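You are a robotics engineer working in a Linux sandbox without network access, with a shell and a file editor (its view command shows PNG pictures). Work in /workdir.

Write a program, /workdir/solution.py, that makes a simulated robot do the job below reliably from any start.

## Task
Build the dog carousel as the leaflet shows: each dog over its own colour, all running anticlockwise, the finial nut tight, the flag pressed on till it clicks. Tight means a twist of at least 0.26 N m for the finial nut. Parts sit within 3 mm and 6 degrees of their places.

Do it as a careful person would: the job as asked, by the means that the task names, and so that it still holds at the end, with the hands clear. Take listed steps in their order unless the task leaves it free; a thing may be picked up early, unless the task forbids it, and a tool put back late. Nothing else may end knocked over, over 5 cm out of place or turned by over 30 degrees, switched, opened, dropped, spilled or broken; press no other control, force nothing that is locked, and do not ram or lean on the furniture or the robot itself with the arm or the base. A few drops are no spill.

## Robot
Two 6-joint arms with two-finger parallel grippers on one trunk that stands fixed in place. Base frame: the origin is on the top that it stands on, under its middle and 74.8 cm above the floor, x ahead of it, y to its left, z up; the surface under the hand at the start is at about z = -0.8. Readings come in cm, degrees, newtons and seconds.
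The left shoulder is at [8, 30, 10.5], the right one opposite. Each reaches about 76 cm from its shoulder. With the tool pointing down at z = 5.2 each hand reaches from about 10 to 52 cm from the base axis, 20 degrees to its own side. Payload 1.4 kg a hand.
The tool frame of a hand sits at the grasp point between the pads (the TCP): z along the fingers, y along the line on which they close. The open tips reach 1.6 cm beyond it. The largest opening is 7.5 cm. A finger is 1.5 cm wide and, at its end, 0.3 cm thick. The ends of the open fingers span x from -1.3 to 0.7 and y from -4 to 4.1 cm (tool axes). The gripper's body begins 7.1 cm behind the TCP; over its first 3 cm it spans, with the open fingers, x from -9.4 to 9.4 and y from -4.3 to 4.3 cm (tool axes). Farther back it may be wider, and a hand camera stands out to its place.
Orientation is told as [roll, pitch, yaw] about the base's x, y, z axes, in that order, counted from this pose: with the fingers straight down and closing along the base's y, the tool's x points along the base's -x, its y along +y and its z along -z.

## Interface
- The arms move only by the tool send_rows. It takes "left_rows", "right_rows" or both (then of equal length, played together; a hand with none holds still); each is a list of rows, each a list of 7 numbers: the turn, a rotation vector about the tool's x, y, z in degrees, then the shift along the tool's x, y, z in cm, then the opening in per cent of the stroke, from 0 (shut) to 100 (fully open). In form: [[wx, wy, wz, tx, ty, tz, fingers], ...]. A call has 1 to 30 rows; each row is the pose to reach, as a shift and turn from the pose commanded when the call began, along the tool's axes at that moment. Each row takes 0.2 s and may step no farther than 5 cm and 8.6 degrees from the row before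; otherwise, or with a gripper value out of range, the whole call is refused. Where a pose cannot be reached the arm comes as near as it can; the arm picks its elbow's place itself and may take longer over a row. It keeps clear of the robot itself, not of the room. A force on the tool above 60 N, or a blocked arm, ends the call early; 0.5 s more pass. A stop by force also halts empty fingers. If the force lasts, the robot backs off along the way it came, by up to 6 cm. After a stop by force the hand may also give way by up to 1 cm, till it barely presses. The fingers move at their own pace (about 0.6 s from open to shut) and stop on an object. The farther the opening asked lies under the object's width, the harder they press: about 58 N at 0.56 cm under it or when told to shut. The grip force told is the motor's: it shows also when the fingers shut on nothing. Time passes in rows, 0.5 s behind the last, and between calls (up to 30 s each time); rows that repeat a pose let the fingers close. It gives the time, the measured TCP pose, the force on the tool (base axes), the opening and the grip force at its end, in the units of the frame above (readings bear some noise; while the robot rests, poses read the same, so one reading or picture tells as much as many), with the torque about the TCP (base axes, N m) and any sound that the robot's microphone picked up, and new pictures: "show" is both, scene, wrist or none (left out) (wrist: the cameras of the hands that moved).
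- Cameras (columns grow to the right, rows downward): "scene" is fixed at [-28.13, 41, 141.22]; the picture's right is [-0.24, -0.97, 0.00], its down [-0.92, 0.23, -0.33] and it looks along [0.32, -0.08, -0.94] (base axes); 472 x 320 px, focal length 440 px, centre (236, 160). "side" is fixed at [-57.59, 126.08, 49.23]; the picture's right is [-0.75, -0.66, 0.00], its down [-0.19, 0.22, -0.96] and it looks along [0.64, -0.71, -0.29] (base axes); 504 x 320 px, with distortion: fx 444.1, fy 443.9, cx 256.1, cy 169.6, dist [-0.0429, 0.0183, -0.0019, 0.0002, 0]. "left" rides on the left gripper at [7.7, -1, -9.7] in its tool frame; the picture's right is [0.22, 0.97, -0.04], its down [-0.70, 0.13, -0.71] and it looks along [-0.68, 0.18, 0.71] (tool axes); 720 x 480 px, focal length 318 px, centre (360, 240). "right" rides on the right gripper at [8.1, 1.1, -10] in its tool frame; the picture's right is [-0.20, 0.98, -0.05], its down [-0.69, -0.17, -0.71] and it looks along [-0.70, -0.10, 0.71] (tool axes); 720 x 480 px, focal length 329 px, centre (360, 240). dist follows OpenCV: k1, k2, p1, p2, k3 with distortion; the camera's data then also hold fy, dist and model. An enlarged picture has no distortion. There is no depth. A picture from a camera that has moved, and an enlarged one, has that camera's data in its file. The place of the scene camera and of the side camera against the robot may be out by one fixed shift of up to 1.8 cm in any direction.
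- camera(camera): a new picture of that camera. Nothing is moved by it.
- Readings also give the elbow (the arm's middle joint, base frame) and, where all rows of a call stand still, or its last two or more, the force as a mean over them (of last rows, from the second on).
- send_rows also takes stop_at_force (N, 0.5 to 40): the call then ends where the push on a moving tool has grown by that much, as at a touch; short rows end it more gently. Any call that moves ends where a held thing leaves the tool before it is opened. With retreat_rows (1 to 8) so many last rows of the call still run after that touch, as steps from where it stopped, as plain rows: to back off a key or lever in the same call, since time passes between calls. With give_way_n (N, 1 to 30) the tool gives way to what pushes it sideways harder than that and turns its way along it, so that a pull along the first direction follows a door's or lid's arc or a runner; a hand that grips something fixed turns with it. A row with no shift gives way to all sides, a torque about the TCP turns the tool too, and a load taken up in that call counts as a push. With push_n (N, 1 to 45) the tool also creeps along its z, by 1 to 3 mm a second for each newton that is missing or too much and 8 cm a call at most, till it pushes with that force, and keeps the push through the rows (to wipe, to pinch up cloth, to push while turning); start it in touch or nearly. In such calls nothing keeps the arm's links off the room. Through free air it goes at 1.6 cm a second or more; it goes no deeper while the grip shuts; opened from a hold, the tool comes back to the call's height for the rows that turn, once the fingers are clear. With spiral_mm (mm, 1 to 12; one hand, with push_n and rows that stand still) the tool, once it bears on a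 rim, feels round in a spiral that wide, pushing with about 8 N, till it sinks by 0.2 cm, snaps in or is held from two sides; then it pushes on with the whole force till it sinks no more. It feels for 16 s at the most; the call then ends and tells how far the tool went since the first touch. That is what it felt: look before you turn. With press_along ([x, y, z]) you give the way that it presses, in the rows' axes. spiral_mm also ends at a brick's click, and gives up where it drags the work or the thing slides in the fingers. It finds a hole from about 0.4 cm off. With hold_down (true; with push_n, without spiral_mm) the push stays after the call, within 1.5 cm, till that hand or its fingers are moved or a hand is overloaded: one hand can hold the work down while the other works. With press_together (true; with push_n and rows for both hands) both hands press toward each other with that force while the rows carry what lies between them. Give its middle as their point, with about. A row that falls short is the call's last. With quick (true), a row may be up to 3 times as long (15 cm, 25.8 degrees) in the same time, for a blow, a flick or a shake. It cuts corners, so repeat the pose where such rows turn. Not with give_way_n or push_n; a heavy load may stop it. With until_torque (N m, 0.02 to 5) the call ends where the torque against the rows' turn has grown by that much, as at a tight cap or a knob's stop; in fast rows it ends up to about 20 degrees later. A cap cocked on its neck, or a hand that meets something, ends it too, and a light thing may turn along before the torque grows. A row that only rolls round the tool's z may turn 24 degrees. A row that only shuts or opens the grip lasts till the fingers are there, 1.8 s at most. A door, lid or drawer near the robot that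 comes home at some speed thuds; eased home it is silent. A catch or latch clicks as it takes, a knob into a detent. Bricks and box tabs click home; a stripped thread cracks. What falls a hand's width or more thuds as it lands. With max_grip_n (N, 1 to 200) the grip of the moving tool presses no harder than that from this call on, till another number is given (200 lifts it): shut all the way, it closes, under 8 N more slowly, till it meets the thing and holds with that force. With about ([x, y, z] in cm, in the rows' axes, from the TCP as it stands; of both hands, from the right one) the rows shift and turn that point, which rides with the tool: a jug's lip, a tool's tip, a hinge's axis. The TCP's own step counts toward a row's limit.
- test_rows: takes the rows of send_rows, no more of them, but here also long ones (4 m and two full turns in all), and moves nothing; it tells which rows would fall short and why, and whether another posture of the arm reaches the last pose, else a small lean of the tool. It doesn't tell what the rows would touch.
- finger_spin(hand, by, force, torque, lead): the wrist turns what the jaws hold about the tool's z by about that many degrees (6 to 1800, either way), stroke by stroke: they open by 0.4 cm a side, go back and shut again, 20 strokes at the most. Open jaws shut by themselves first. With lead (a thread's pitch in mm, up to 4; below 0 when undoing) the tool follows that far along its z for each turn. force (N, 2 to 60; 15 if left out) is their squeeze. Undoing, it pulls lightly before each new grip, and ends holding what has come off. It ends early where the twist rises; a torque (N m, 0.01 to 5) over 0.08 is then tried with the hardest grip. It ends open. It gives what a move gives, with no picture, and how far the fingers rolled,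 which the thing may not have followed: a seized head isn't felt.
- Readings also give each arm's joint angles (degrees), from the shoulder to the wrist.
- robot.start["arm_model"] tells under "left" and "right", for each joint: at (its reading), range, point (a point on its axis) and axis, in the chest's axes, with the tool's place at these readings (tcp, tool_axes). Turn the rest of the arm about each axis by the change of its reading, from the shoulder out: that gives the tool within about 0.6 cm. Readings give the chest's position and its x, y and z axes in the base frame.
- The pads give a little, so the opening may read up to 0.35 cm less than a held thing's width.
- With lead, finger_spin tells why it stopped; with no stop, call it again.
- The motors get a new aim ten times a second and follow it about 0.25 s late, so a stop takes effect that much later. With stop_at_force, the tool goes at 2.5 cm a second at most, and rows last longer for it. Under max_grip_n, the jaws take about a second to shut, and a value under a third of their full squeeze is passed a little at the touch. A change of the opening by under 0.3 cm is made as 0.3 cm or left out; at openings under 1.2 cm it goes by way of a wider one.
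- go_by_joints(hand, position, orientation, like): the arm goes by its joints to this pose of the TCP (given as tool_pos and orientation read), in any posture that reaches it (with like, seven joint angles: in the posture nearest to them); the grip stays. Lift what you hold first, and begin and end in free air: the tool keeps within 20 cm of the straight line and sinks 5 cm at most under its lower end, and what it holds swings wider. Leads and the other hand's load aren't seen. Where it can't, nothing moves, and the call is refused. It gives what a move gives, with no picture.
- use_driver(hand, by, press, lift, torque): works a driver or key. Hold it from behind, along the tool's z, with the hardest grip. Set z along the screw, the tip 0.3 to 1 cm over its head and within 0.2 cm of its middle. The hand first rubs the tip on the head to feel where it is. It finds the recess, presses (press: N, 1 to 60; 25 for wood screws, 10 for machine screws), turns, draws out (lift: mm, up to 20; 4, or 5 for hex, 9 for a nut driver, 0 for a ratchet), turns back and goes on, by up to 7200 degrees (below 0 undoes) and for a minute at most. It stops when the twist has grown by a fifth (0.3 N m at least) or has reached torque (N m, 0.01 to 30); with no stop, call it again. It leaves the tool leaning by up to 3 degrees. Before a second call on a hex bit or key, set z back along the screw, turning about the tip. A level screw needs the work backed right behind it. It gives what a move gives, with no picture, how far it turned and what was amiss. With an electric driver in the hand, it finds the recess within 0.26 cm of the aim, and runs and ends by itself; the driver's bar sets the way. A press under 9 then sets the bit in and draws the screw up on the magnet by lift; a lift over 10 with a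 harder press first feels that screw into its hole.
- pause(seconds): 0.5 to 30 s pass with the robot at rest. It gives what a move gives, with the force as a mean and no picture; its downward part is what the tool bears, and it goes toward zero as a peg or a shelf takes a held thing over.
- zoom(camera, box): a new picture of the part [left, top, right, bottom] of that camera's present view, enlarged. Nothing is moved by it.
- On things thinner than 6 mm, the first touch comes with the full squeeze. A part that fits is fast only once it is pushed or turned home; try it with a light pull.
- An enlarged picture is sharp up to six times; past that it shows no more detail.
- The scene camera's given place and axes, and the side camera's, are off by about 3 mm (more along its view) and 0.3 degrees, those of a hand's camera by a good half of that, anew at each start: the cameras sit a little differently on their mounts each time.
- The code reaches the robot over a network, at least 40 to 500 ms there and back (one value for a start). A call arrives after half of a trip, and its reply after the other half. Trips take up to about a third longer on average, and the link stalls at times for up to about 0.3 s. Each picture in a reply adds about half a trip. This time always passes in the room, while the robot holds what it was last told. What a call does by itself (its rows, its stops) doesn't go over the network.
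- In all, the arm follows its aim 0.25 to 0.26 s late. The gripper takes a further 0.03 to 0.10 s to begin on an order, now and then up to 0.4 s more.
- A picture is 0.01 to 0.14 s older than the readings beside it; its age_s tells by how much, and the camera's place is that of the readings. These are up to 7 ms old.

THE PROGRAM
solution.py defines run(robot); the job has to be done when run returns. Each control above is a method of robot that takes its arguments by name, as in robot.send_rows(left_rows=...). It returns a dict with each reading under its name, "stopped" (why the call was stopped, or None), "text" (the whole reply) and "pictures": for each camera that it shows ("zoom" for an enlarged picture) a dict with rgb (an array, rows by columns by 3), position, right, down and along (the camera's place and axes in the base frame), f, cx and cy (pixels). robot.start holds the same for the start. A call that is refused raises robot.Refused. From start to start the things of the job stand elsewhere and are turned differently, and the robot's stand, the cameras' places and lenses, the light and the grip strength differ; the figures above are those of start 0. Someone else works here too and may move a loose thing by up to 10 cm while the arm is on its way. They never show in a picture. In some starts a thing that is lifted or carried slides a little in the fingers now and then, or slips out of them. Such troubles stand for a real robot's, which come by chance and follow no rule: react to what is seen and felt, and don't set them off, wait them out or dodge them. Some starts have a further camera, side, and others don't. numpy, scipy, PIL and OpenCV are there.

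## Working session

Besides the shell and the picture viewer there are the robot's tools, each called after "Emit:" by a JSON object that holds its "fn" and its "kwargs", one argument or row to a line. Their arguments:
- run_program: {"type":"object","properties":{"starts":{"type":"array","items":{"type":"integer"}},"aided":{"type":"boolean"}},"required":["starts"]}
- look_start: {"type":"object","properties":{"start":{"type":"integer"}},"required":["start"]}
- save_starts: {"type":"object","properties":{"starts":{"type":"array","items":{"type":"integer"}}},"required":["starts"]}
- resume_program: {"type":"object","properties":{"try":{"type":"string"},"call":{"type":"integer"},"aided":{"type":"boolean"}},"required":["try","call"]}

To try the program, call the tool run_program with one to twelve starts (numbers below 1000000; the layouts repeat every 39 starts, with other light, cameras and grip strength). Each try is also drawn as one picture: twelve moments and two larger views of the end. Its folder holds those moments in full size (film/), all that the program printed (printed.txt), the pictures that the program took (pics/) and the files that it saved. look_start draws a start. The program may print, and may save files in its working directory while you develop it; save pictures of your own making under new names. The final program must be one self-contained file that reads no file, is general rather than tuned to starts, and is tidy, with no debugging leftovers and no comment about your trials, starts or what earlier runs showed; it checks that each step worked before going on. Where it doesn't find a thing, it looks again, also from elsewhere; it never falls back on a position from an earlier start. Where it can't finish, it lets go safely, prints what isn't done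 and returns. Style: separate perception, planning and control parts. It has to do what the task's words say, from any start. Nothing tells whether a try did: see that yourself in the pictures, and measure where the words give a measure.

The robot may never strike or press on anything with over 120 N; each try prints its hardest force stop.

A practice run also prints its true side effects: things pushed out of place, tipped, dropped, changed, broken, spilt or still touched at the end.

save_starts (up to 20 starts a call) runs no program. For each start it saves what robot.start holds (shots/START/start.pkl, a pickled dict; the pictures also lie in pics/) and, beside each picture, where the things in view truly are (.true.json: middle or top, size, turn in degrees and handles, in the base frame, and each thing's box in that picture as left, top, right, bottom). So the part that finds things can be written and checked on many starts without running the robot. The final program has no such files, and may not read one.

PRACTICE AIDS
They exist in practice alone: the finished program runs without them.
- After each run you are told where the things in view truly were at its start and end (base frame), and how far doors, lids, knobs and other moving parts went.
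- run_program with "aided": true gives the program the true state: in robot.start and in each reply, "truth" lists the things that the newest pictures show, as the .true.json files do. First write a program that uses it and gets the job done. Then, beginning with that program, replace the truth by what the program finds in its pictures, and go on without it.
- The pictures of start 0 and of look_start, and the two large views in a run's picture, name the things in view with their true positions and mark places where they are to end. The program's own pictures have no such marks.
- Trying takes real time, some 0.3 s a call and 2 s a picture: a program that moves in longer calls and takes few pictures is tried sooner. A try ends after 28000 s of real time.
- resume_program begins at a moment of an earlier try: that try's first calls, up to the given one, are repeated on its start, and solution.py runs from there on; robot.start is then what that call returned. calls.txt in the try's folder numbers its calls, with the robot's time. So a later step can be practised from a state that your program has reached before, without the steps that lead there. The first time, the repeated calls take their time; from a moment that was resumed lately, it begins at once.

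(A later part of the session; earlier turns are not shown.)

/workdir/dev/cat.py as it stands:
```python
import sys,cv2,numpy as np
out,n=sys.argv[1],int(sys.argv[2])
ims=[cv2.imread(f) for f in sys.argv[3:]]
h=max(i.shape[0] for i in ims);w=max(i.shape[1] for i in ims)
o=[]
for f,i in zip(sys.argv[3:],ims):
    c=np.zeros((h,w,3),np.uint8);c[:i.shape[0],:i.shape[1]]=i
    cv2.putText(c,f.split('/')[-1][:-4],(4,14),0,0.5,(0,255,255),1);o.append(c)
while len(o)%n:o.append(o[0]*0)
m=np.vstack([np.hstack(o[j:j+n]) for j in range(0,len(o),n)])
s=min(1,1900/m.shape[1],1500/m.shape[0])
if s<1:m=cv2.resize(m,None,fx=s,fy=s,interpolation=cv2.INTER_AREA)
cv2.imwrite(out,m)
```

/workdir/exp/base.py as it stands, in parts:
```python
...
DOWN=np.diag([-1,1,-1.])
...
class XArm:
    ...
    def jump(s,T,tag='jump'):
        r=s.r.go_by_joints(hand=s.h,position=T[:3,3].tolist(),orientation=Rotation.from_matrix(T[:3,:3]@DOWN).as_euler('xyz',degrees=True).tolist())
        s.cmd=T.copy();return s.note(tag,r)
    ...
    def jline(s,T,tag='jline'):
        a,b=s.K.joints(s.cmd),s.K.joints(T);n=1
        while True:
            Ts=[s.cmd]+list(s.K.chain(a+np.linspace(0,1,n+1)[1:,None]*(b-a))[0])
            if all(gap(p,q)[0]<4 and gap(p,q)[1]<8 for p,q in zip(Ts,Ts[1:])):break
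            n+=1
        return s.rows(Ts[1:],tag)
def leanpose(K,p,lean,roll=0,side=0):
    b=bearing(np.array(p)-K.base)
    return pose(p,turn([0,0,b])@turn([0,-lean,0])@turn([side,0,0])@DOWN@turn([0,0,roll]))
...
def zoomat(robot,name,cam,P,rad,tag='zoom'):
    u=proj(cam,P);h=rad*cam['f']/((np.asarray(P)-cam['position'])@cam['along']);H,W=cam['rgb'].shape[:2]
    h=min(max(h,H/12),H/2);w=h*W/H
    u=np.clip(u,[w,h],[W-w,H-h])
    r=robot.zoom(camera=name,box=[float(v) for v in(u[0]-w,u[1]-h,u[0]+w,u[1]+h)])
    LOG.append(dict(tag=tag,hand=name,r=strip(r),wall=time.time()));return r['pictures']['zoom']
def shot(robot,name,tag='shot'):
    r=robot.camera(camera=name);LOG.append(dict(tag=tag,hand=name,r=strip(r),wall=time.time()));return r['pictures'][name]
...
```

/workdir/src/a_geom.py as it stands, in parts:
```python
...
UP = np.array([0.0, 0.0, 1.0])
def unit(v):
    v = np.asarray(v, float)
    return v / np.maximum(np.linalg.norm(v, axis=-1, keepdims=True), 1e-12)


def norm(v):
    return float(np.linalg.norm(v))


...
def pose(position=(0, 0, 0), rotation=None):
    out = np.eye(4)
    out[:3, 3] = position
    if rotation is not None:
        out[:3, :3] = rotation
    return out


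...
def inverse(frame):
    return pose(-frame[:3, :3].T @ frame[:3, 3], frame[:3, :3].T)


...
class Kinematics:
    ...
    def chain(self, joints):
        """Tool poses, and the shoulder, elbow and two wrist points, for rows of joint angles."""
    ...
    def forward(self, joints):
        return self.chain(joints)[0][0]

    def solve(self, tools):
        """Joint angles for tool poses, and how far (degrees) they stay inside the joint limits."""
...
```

View /workdir/v/a.png

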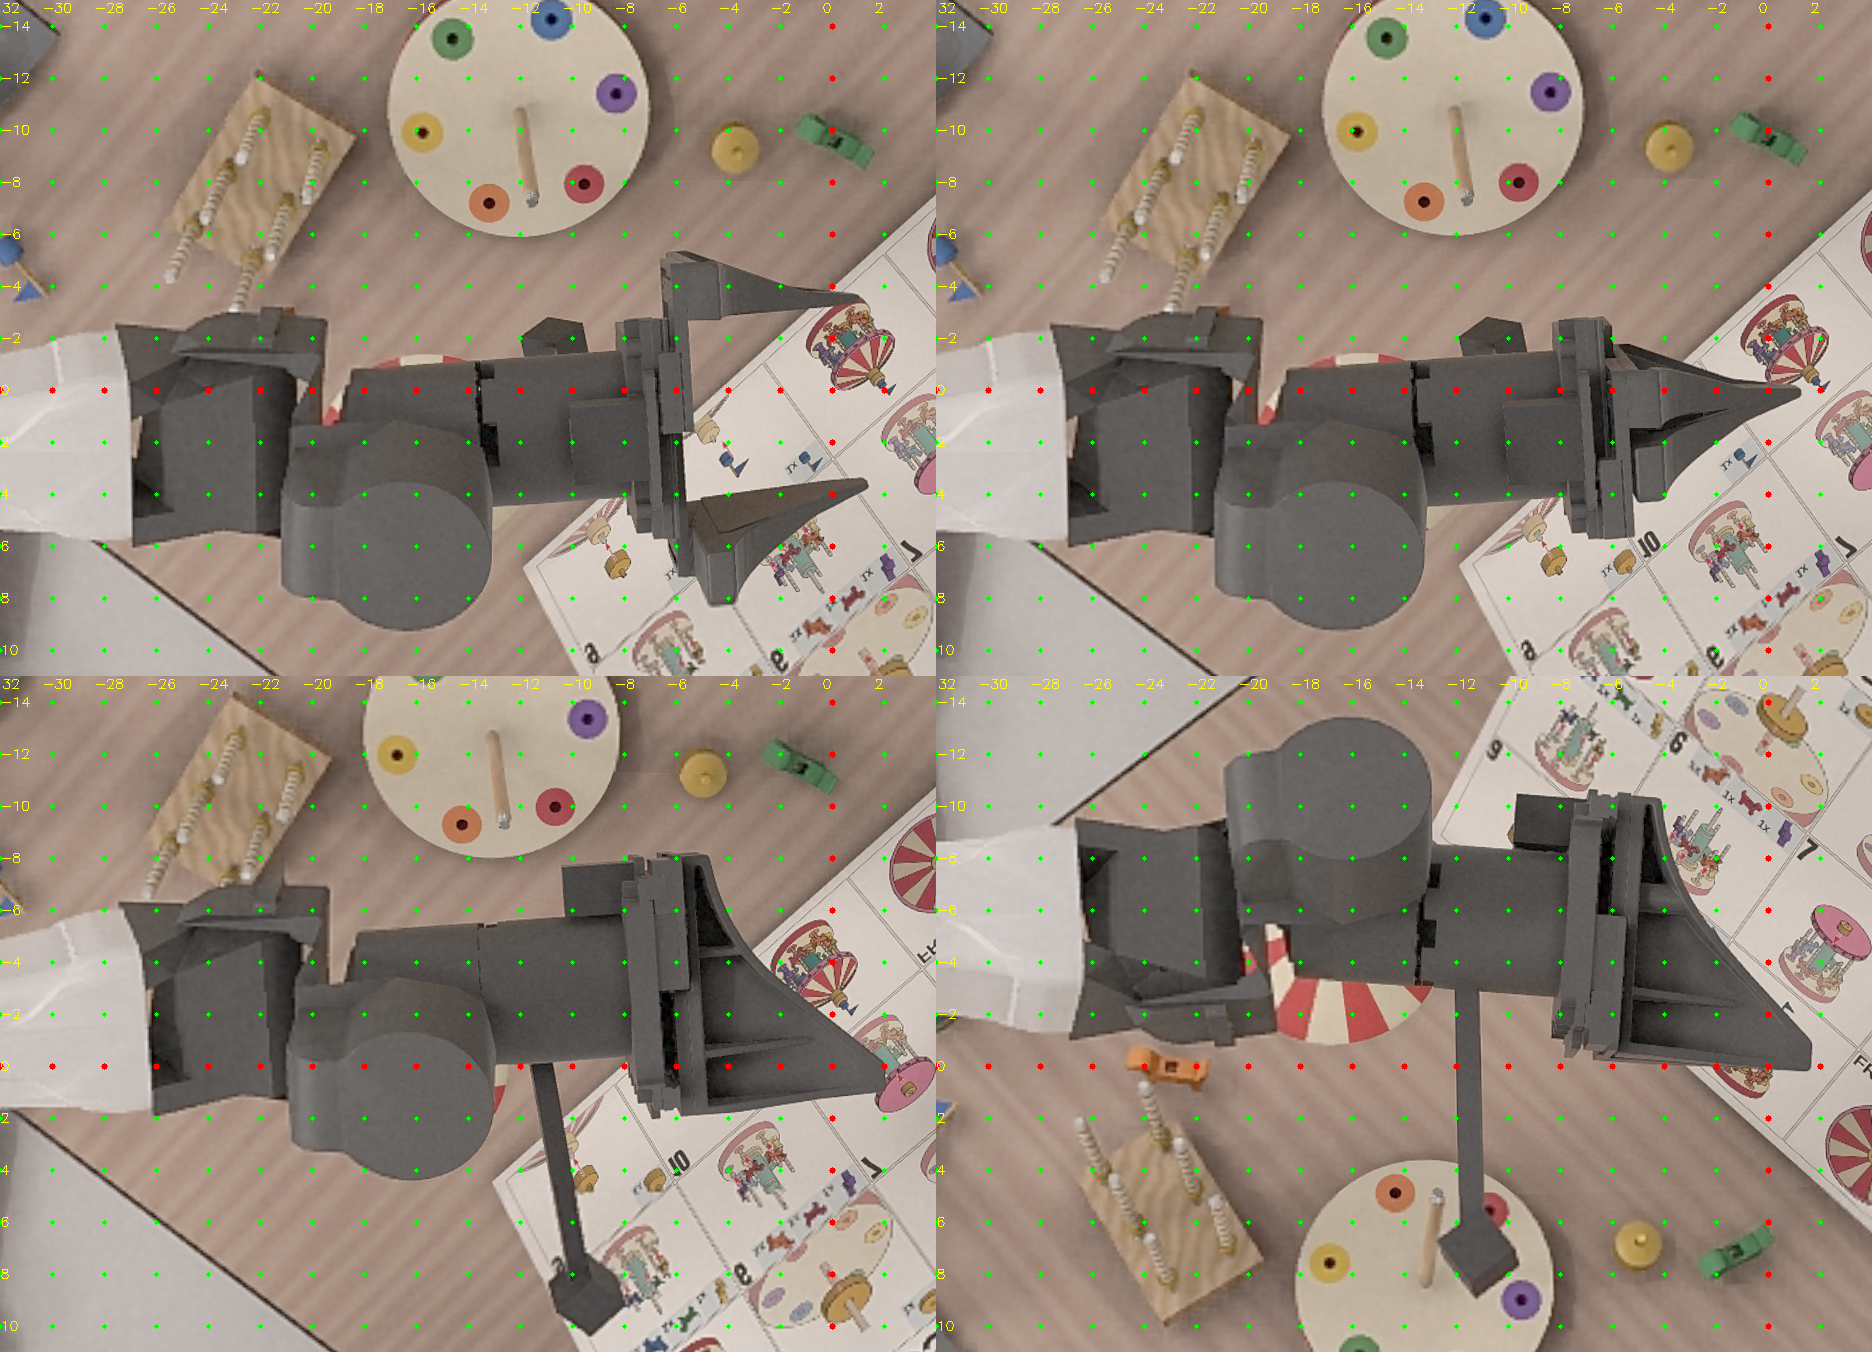

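```bash
cd /workdir; df -h . | tail -1; cat > src/d_space.py <<'E'


# ======================================================================================
# Planning: free space
# ======================================================================================

STROKE = 7.5
FINGER_END = 1.6
POINTING_DOWN = np.diag([-1.0, 1.0, -1.0])


class Block:
    """An obstacle: a box with half sizes, or a cylinder about its z axis."""

    def __init__(self, frame, half, cylinder=False):
        self.frame, self.half = frame, np.asarray(half, float)
        self.corner = self.half[0] if cylinder else 0.0
        self.extent = np.abs(frame[:3, :3]) @ self.half

    @classmethod
    def post(cls, frame, radius, bottom, top):
        return cls(frame @ pose([0, 0, (bottom + top) / 2]), [radius, radius, (top - bottom) / 2], True)

    def distance(self, points):
        p = np.abs((points - self.frame[:3, 3]) @ self.frame[:3, :3]) - self.half
        x, y, z = p[..., 0] + self.corner, p[..., 1] + self.corner, p[..., 2]
        flat = np.hypot(np.maximum(x, 0), np.maximum(y, 0)) + np.minimum(np.maximum(x, y), 0) - self.corner
        return np.hypot(np.maximum(flat, 0), np.maximum(z, 0)) + np.minimum(np.maximum(flat, z), 0)


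def finger_section(z):
    """Back edge, front edge (tool x) and thickness of a finger at a place along the tool's z."""
    back = np.interp(z, [-5.8, -4.6, -4.2, -3.3, FINGER_END], [-9.1, -9.1, -7.2, -5.2, -0.75])
    front = np.interp(z, [-5.8, FINGER_END], [0.9, 0.5])
    thickness = np.interp(z, [-5.0, -4.0, -2.0, 0.0, FINGER_END], [2.9, 2.1, 1.1, 0.5, 0.28])
    return back, front, thickness


def hand_spheres(camera):
    """Rows of x, y, z, radius and side (which finger it rides on) that fill the hand."""
    rows = []
    z = FINGER_END - 0.15
    while z > -5.0:
        back, front, thickness = finger_section(z)
        radius = thickness / 2
        step = max(0.5, 1.3 * radius)
        for x in np.linspace(back + radius, front - radius, int((front - back - thickness) / step) + 2):
            rows += [[x, side * radius, z, radius, side] for side in (-1, 1)]
        z -= step
    rows += [[x, side * 2.1, -5.3, 0.8, side] for x in np.linspace(-8.4, 0.2, 7) for side in (-1, 1)]
    rows += [[x, y, -6.7, 1.15, 0] for x in np.linspace(-8.4, -0.2, 6) for y in np.linspace(-3.2, 3.2, 5)]
    rows += [[-4.4, 0, z, 3.0, 0] for z in (-9.5, -12, -14.5, -17)] + [[-7.8, 0, -8.8, 1.8, 0]]
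    eye = np.asarray(camera) + 0.8 * unit(camera)
    rows += [[*p, 0.55, 0] for p in np.linspace([-1.2, 0, -11.3], eye, 10)[:-1]] + [[*eye, 1.7, 0]]
    return np.array(rows, float)


class Body:
    """Spheres that cover one arm, grown a little with their distance from the tool point."""

    def __init__(self, kinematics, camera):
        self.kinematics = kinematics
        self.hand = hand_spheres(camera)
        self.hand[:, 3] += 0.03 * np.maximum(np.linalg.norm(self.hand[:, :3], axis=1) - 2.0, 0.0)

    def spheres(self, joints, width, load=None):
        """Centres (poses x spheres x 3) and radii; load holds rows of x, y, z, radius in the tool."""
        tools, points = self.kinematics.chain(joints)
        local = self.hand[:, :4].copy()
        local[:, 1] += self.hand[:, 4] * width / 2
        if load is not None:
            local = np.vstack([local, load])
        centres = [local[:, :3] @ tools[:, :3, :3].transpose(0, 2, 1) + tools[:, None, :3, 3]]
        shoulder, elbow, wrist, middle = points.transpose(1, 0, 2)
        motor = np.cross(unit(middle - wrist), unit(np.cross(UP, shoulder - self.kinematics.base)))
        links = [(middle + 5.5 * motor, 4.2), (wrist, 4.8), ((wrist + middle) / 2, 4.5), (elbow, 6.0)]
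        links += [(elbow + s * (wrist - elbow), 4.0) for s in (0.2, 0.35, 0.5, 0.65, 0.8)]
        links += [(shoulder + s * (elbow - shoulder), 4.2) for s in (0.4, 0.6, 0.8)]
        centres.append(np.stack([c for c, _ in links], 1))
        return np.concatenate(centres, 1), np.concatenate([local[:, 3], [r for _, r in links]])


class Space:
    """Clearances and paths of one arm, with a given opening and load, among obstacles."""

    def __init__(self, body, blocks, floor, width, load=None):
        self.body, self.blocks, self.floor, self.width, self.load = body, blocks, floor, width, load
        self.kinematics = body.kinematics

    def clearance(self, joints, cap=4.0):
        joints = np.atleast_2d(joints)
        centres, radii = self.body.spheres(joints, self.width, self.load)
        least = np.minimum((centres[..., 2] - radii).min(1) - self.floor, cap)
        low, high = (centres - radii[:, None]).min(1), (centres + radii[:, None]).max(1)
        for block in self.blocks:
            middle = block.frame[:3, 3]
            apart = np.maximum(low - middle, middle - high) - block.extent
            near = np.flatnonzero(apart.max(1) < np.maximum(least, 0.0))
            if len(near):
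                least[near] = np.minimum(least[near], (block.distance(centres[near]) - radii).min(1))
        return np.minimum(least, self._from_upper_arm(joints, centres[:, :-12], radii[:-12]))

    def _from_upper_arm(self, joints, centres, radii):
        points = self.kinematics.chain(joints)[1]
        offset, along = centres - points[:, :1], unit(points[:, 1:2] - points[:, :1])
        reach = np.clip((offset * along).sum(-1, keepdims=True), 0.0, self.kinematics.UPPER)
        return (np.linalg.norm(offset - reach * along, axis=-1) - radii).min(1) - 4.5

    def tool_clearance(self, tools, cap=4.0):
        """Clearance of tool poses; poses out of reach get a large negative value."""
        joints, margin = self.kinematics.solve(tools)
        out = np.full(len(joints), -9.0)
        if (margin > 0).any():
            out[margin > 0] = self.clearance(joints[margin > 0], cap)
        return out

    def path(self, start, goal, wanted=2.0, tries=600):
        """Joint waypoints from start to goal, or None. Near its ends it may be as tight as they are."""
        ends = np.array([start, goal])
        tight = np.minimum(self.clearance(ends) - 0.15, wanted)

        def free(a, b):
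            steps = np.linspace(a, b, int(np.abs(b - a).max() / 1.5) + 2)
            away = np.abs(steps[:, None] - ends).max(-1)
            need = np.minimum((tight + 0.12 * np.maximum(away - 3.0, 0.0)).min(1), wanted)
            return bool((self.clearance(steps, wanted + 0.1) >= need).all())

        if free(start, goal):
            return [start, goal]
        for lift in (10, 20, 35, 50):
            for first, second in ((1, 1), (0, 1), (1, 0)):
                route = [start, self._raised(start, lift * first), self._raised(goal, lift * second), goal]
                if all(free(a, b) for a, b in zip(route, route[1:])):
                    return self._shortened(route, free)
        route = self._grown(start, goal, free, tries)
        return self._shortened(route, free) if route else None

    def _raised(self, joints, lift):
        limits = self.kinematics.limits
        return np.clip(joints + lift * np.array([0, -0.7, 0.0, 0.3, 0, 0]), limits[:, 0] + 1, limits[:, 1] - 1)

    def _grown(self, start, goal, free, tries):
        random = np.random.default_rng(0)
        low = np.minimum(np.minimum(start, goal), [min(start[0], goal[0]) - 25, -50, 40, -10, 45, -100])
        high = np.maximum(np.maximum(start, goal), [max(start[0], goal[0]) + 25, 30, 140, 86, 135, 100])
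        low, high = np.maximum(low, self.kinematics.limits[:, 0]), np.minimum(high, self.kinematics.limits[:, 1])
        trees = [[[start]], [[goal]]]
        for attempt in range(tries):
            own, other = trees[attempt % 2], trees[1 - attempt % 2]
            target = random.uniform(low, high)
            branch = min(own, key=lambda b: norm(b[-1] - target))
            step = target - branch[-1]
            new = branch[-1] + step * min(1.0, random.uniform(8, 50) / norm(step))
            if not free(branch[-1], new):
                continue
            own.append(branch + [new])
            mate = min(other, key=lambda b: norm(b[-1] - new))
            if free(new, mate[-1]):
                route = own[-1] + mate[::-1]
                return route[::-1] if attempt % 2 else route
        return None

    @staticmethod
    def _shortened(route, free):
        out, at = [route[0]], 0
        while at < len(route) - 1:
            at = next(k for k in range(len(route) - 1, at, -1) if k == at + 1 or free(route[at], route[k]))
            out.append(route[at])
        return out
E
cat >> exp/base.py <<'E'
def truth_blocks(truth,skip=()):
    B=[Block.post(pose([0,0,0]),6,-1,6),Block.post(pose([0,0,0]),3,0,100)]
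    for s in(-1,1):
        B+=[Block(pose([6,30*s,0]),[4.5,10.5,1.5]),Block.post(pose([6,30*s,0]),5.5,0,14)]
    B.append(Block(pose([28,-30,22]),[25,9,20]))
    for i,t in enumerate(truth):
        if i in skip: continue
        c=t['centre'];z0,z1=t['foot_top_z'];F=pose([c[0],c[1],0])
        if 'deck' in t['name']: B+=[Block.post(F,t['size'][0]/2,z0,z0+2.2),Block.post(F,.45,z0,z1)]
        elif 'pole' in t['name']: B+=[Block.post(F,.6,z0,z1),Block.post(F,2.8,z0,z0+2)]
        else: B.append(Block.post(F,t['size'][0]/2,z0,z1))
    return B
def cam_in_tool(A):
    c=A.r.start['pictures'][A.h];T=pose(A.r.start[A.h+'_tool_pos'],Rotation.from_euler('xyz',A.r.start[A.h+'_orientation'],degrees=True).as_matrix()@DOWN)
    return inverse(T)@pose(c['position'],np.stack([c['right'],c['down'],c['along']],1))
def travel(A,S,T):
    p=S.path(A.K.joints(A.cmd),A.K.joints(T))
    if p is None: print('no path');return False
    for q in p[1:]: A.jline(A.K.forward(q),'travel')
    return True
def lookpose(A,S,C,target,eye,rng,spread=1.0,n=3000,need=2):
    e=np.array(eye,float)+rng.normal(size=(n,3))*spread;v=unit(np.array(target)-e)
    a=unit(np.cross(v,rng.normal(size=(n,3))));W=np.stack([a,np.cross(v,a),v],-1)
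    w=unit(np.stack([rng.uniform(-.5,.5,n),rng.uniform(-.4,-.25,n),np.ones(n)],1));b=unit(np.cross([0,1.,0],w));L=np.stack([b,np.cross(w,b),w],-1)
    T=np.tile(np.eye(4),(n,1,1));T[:,:3,:3]=W@L.transpose(0,2,1);T[:,:3,3]=e;T=T@inverse(C)
    q,m=A.K.solve(T);ok=np.flatnonzero(m>4)
    if not len(ok):return None
    cl=S.clearance(q[ok]);ok=ok[cl>need]
    if not len(ok):return None
    cost=np.linalg.norm(e[ok]-eye,axis=1)+0.02*np.abs(q[ok,4]-90)+0.005*np.abs(q[ok,5])
    return T[ok[np.argmin(cost)]]
E
cat > exp/e3.py <<'E'
def main(robot):
    A=XArm(robot,'left');K=A.K;tr=robot.start['truth'];C=cam_in_tool(A);rng=np.random.default_rng(1)
    B=truth_blocks(tr)+[Block(pose([68,0,10]),[15,60,20]),Block.post(pose([42.5,-1,0]),2,-1,2)]
    S=Space(Body(K,C[:3,3]),B,-0.9,7.5)
    A.jump(leanpose(K,[38,32,20],25))
    def look(t,e,rads,spread=.7):
        T=lookpose(A,S,C,t,np.array(t)+e,rng,spread,need=1.3)
        if T is None: T=lookpose(A,S,C,t,np.array(t)+e,rng,3,need=1.3)
        if T is None: print('no look',t);return
        if not travel(A,S,T):return
        c=shot(robot,'left','look')
        for dz,r in rads: zoomat(robot,'left',c,np.array(t)+[0,0,dz],r,'close')
    look([19.7,-5.4,.6],[0,11,4],[(0,3)])
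    look([19.7,-5.4,.6],[-3,4,14],[(0,3)])
    look([19.7,-5.4,.6],[-7,7,7],[(0,3)])
    look([9.4,10.2,-.4],[4,6,12],[(0,3.5)])
    look([31.5,4.7,1],[-5,3,26],[(0,9)])
    look([31.5,4.7,1],[-14,2,6],[(0,6)])
    look([31.5,4.7,17.3],[-9,8,1],[(0,2)])
    look([42.5,-1,.5],[-1,12,6],[(0,2.5)])
    look([42.6,25.2,1.6],[-12,9,4],[(0,5.5)])
    look([42.6,25.2,3.6],[-5,2,12],[(0,3)])
    look([32.6,-16.2,.7],[-13,9,6],[(0,5.5)])
    look([32.6,-16.2,2],[-6,5,14],[(0,3)])
    look([21.4,38.2,3.9],[3,-11,4],[(0,6)])
    look([21.4,38.2,8],[1,-4,12],[(0,3)])
    look([25.8,21.1,5.5],[3,11,1],[(-2,3),(4,3)])
    look([16,29.5,0],[4,0,14],[(0,3.5)])
    look([16,29.5,0],[11,0,9],[(0,3.5)])
E
cat src/a_geom.py src/d_space.py exp/base.py exp/e3.py > solution.py
```

```text
/dev/vda        252G  1.7G   80G   3% /
```

Emit:
{"fn": "run_program", "kwargs": {
  "starts": [2],
  "aided": true
}}

```text
start 2: the program ran to its end; ended at 83 s after 62 calls; force stops 0; side effects: none; picture: runs/009_start2/film.png
truly, at the start (base frame, cm): carousel deck middle [31.5, 4.7, 8.7], turned 96.0 degrees; column foot middle [9.4, 10.2, -0.4], turned 53.0 degrees; carousel column middle [21.4, 38.2, 3.9], turned -102.0 degrees; carousel ceiling middle [32.6, -16.2, 0.7], turned -75.0 degrees; striped carousel roof middle [42.6, 25.2, 1.6], turned -79.0 degrees; carousel pole middle [22.1, 21.7, 5.5], turned 140.0 degrees; red card dog middle [19.7, -5.4, 0.6], turned 1.0 degrees; carousel pole middle [21.5, 18.0, 5.5], turned -18.0 degrees; orange card dog middle [29.2, 24.9, 0.6], turned 129.0 degrees; carousel pole middle [20.8, 14.3, 5.5], turned -163.0 degrees; yellow card dog middle [13.5, 4.4, 0.6], turned 61.0 degrees; carousel pole middle [25.8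, 21.1, 5.5], turned -177.0 degrees; green card dog middle [46.1, -6.5, 0.6], turned 165.0 degrees; carousel pole middle [25.2, 17.4, 5.5], turned -66.0 degrees; blue card dog middle [20.4, -16.0, 0.6], turned 107.0 degrees; carousel pole middle [24.5, 13.7, 5.5], turned 118.0 degrees
truly, at the end (base frame, cm): carousel deck middle [31.5, 4.7, 8.7], turned 96.0 degrees; column foot middle [9.4, 10.2, -0.4], turned 53.0 degrees; carousel column middle [21.4, 38.2, 3.9], turned -102.0 degrees; carousel ceiling middle [32.6, -16.2, 0.7], turned -75.0 degrees; striped carousel roof middle [42.6, 25.2, 1.6], turned -79.0 degrees; carousel pole middle [22.1, 21.7, 5.5], turned 140.0 degrees; red card dog middle [19.8, -5.7, 0.6], turned 6.0 degrees; carousel pole middle [21.5, 18.0, 5.5], turned -18.0 degrees; orange card dog middle [29.2, 24.9, 0.6], turned 129.0 degrees; carousel pole middle [20.8, 14.3, 5.5], turned -163.0 degrees; yellow card dog middle [13.5, 4.4, 0.6], turned 61.0 degrees; carousel pole middle [25.8, 21.1, 5.5], turned -177.0 degrees; green card dog middle [46.1, -6.5, 0.6], turned 165.0 degrees; carousel pole middle [25.2, 17.4, 5.5], turned -66.0 degrees; blue card dog middle [20.4, -16.0, 0.6], turned 107.0 degrees; carousel pole middle [24.5, 13.7, 5.5], turned 118.0 degrees
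no path
no path
no path
no path
wall 65.41468596458435
```

```bash
cd /workdir; d=$(ls -d runs/* | tail -1); python3 dev/cat.py v/a.png 4 $d/pics/*zoom.png
```

```text
(no output)
```

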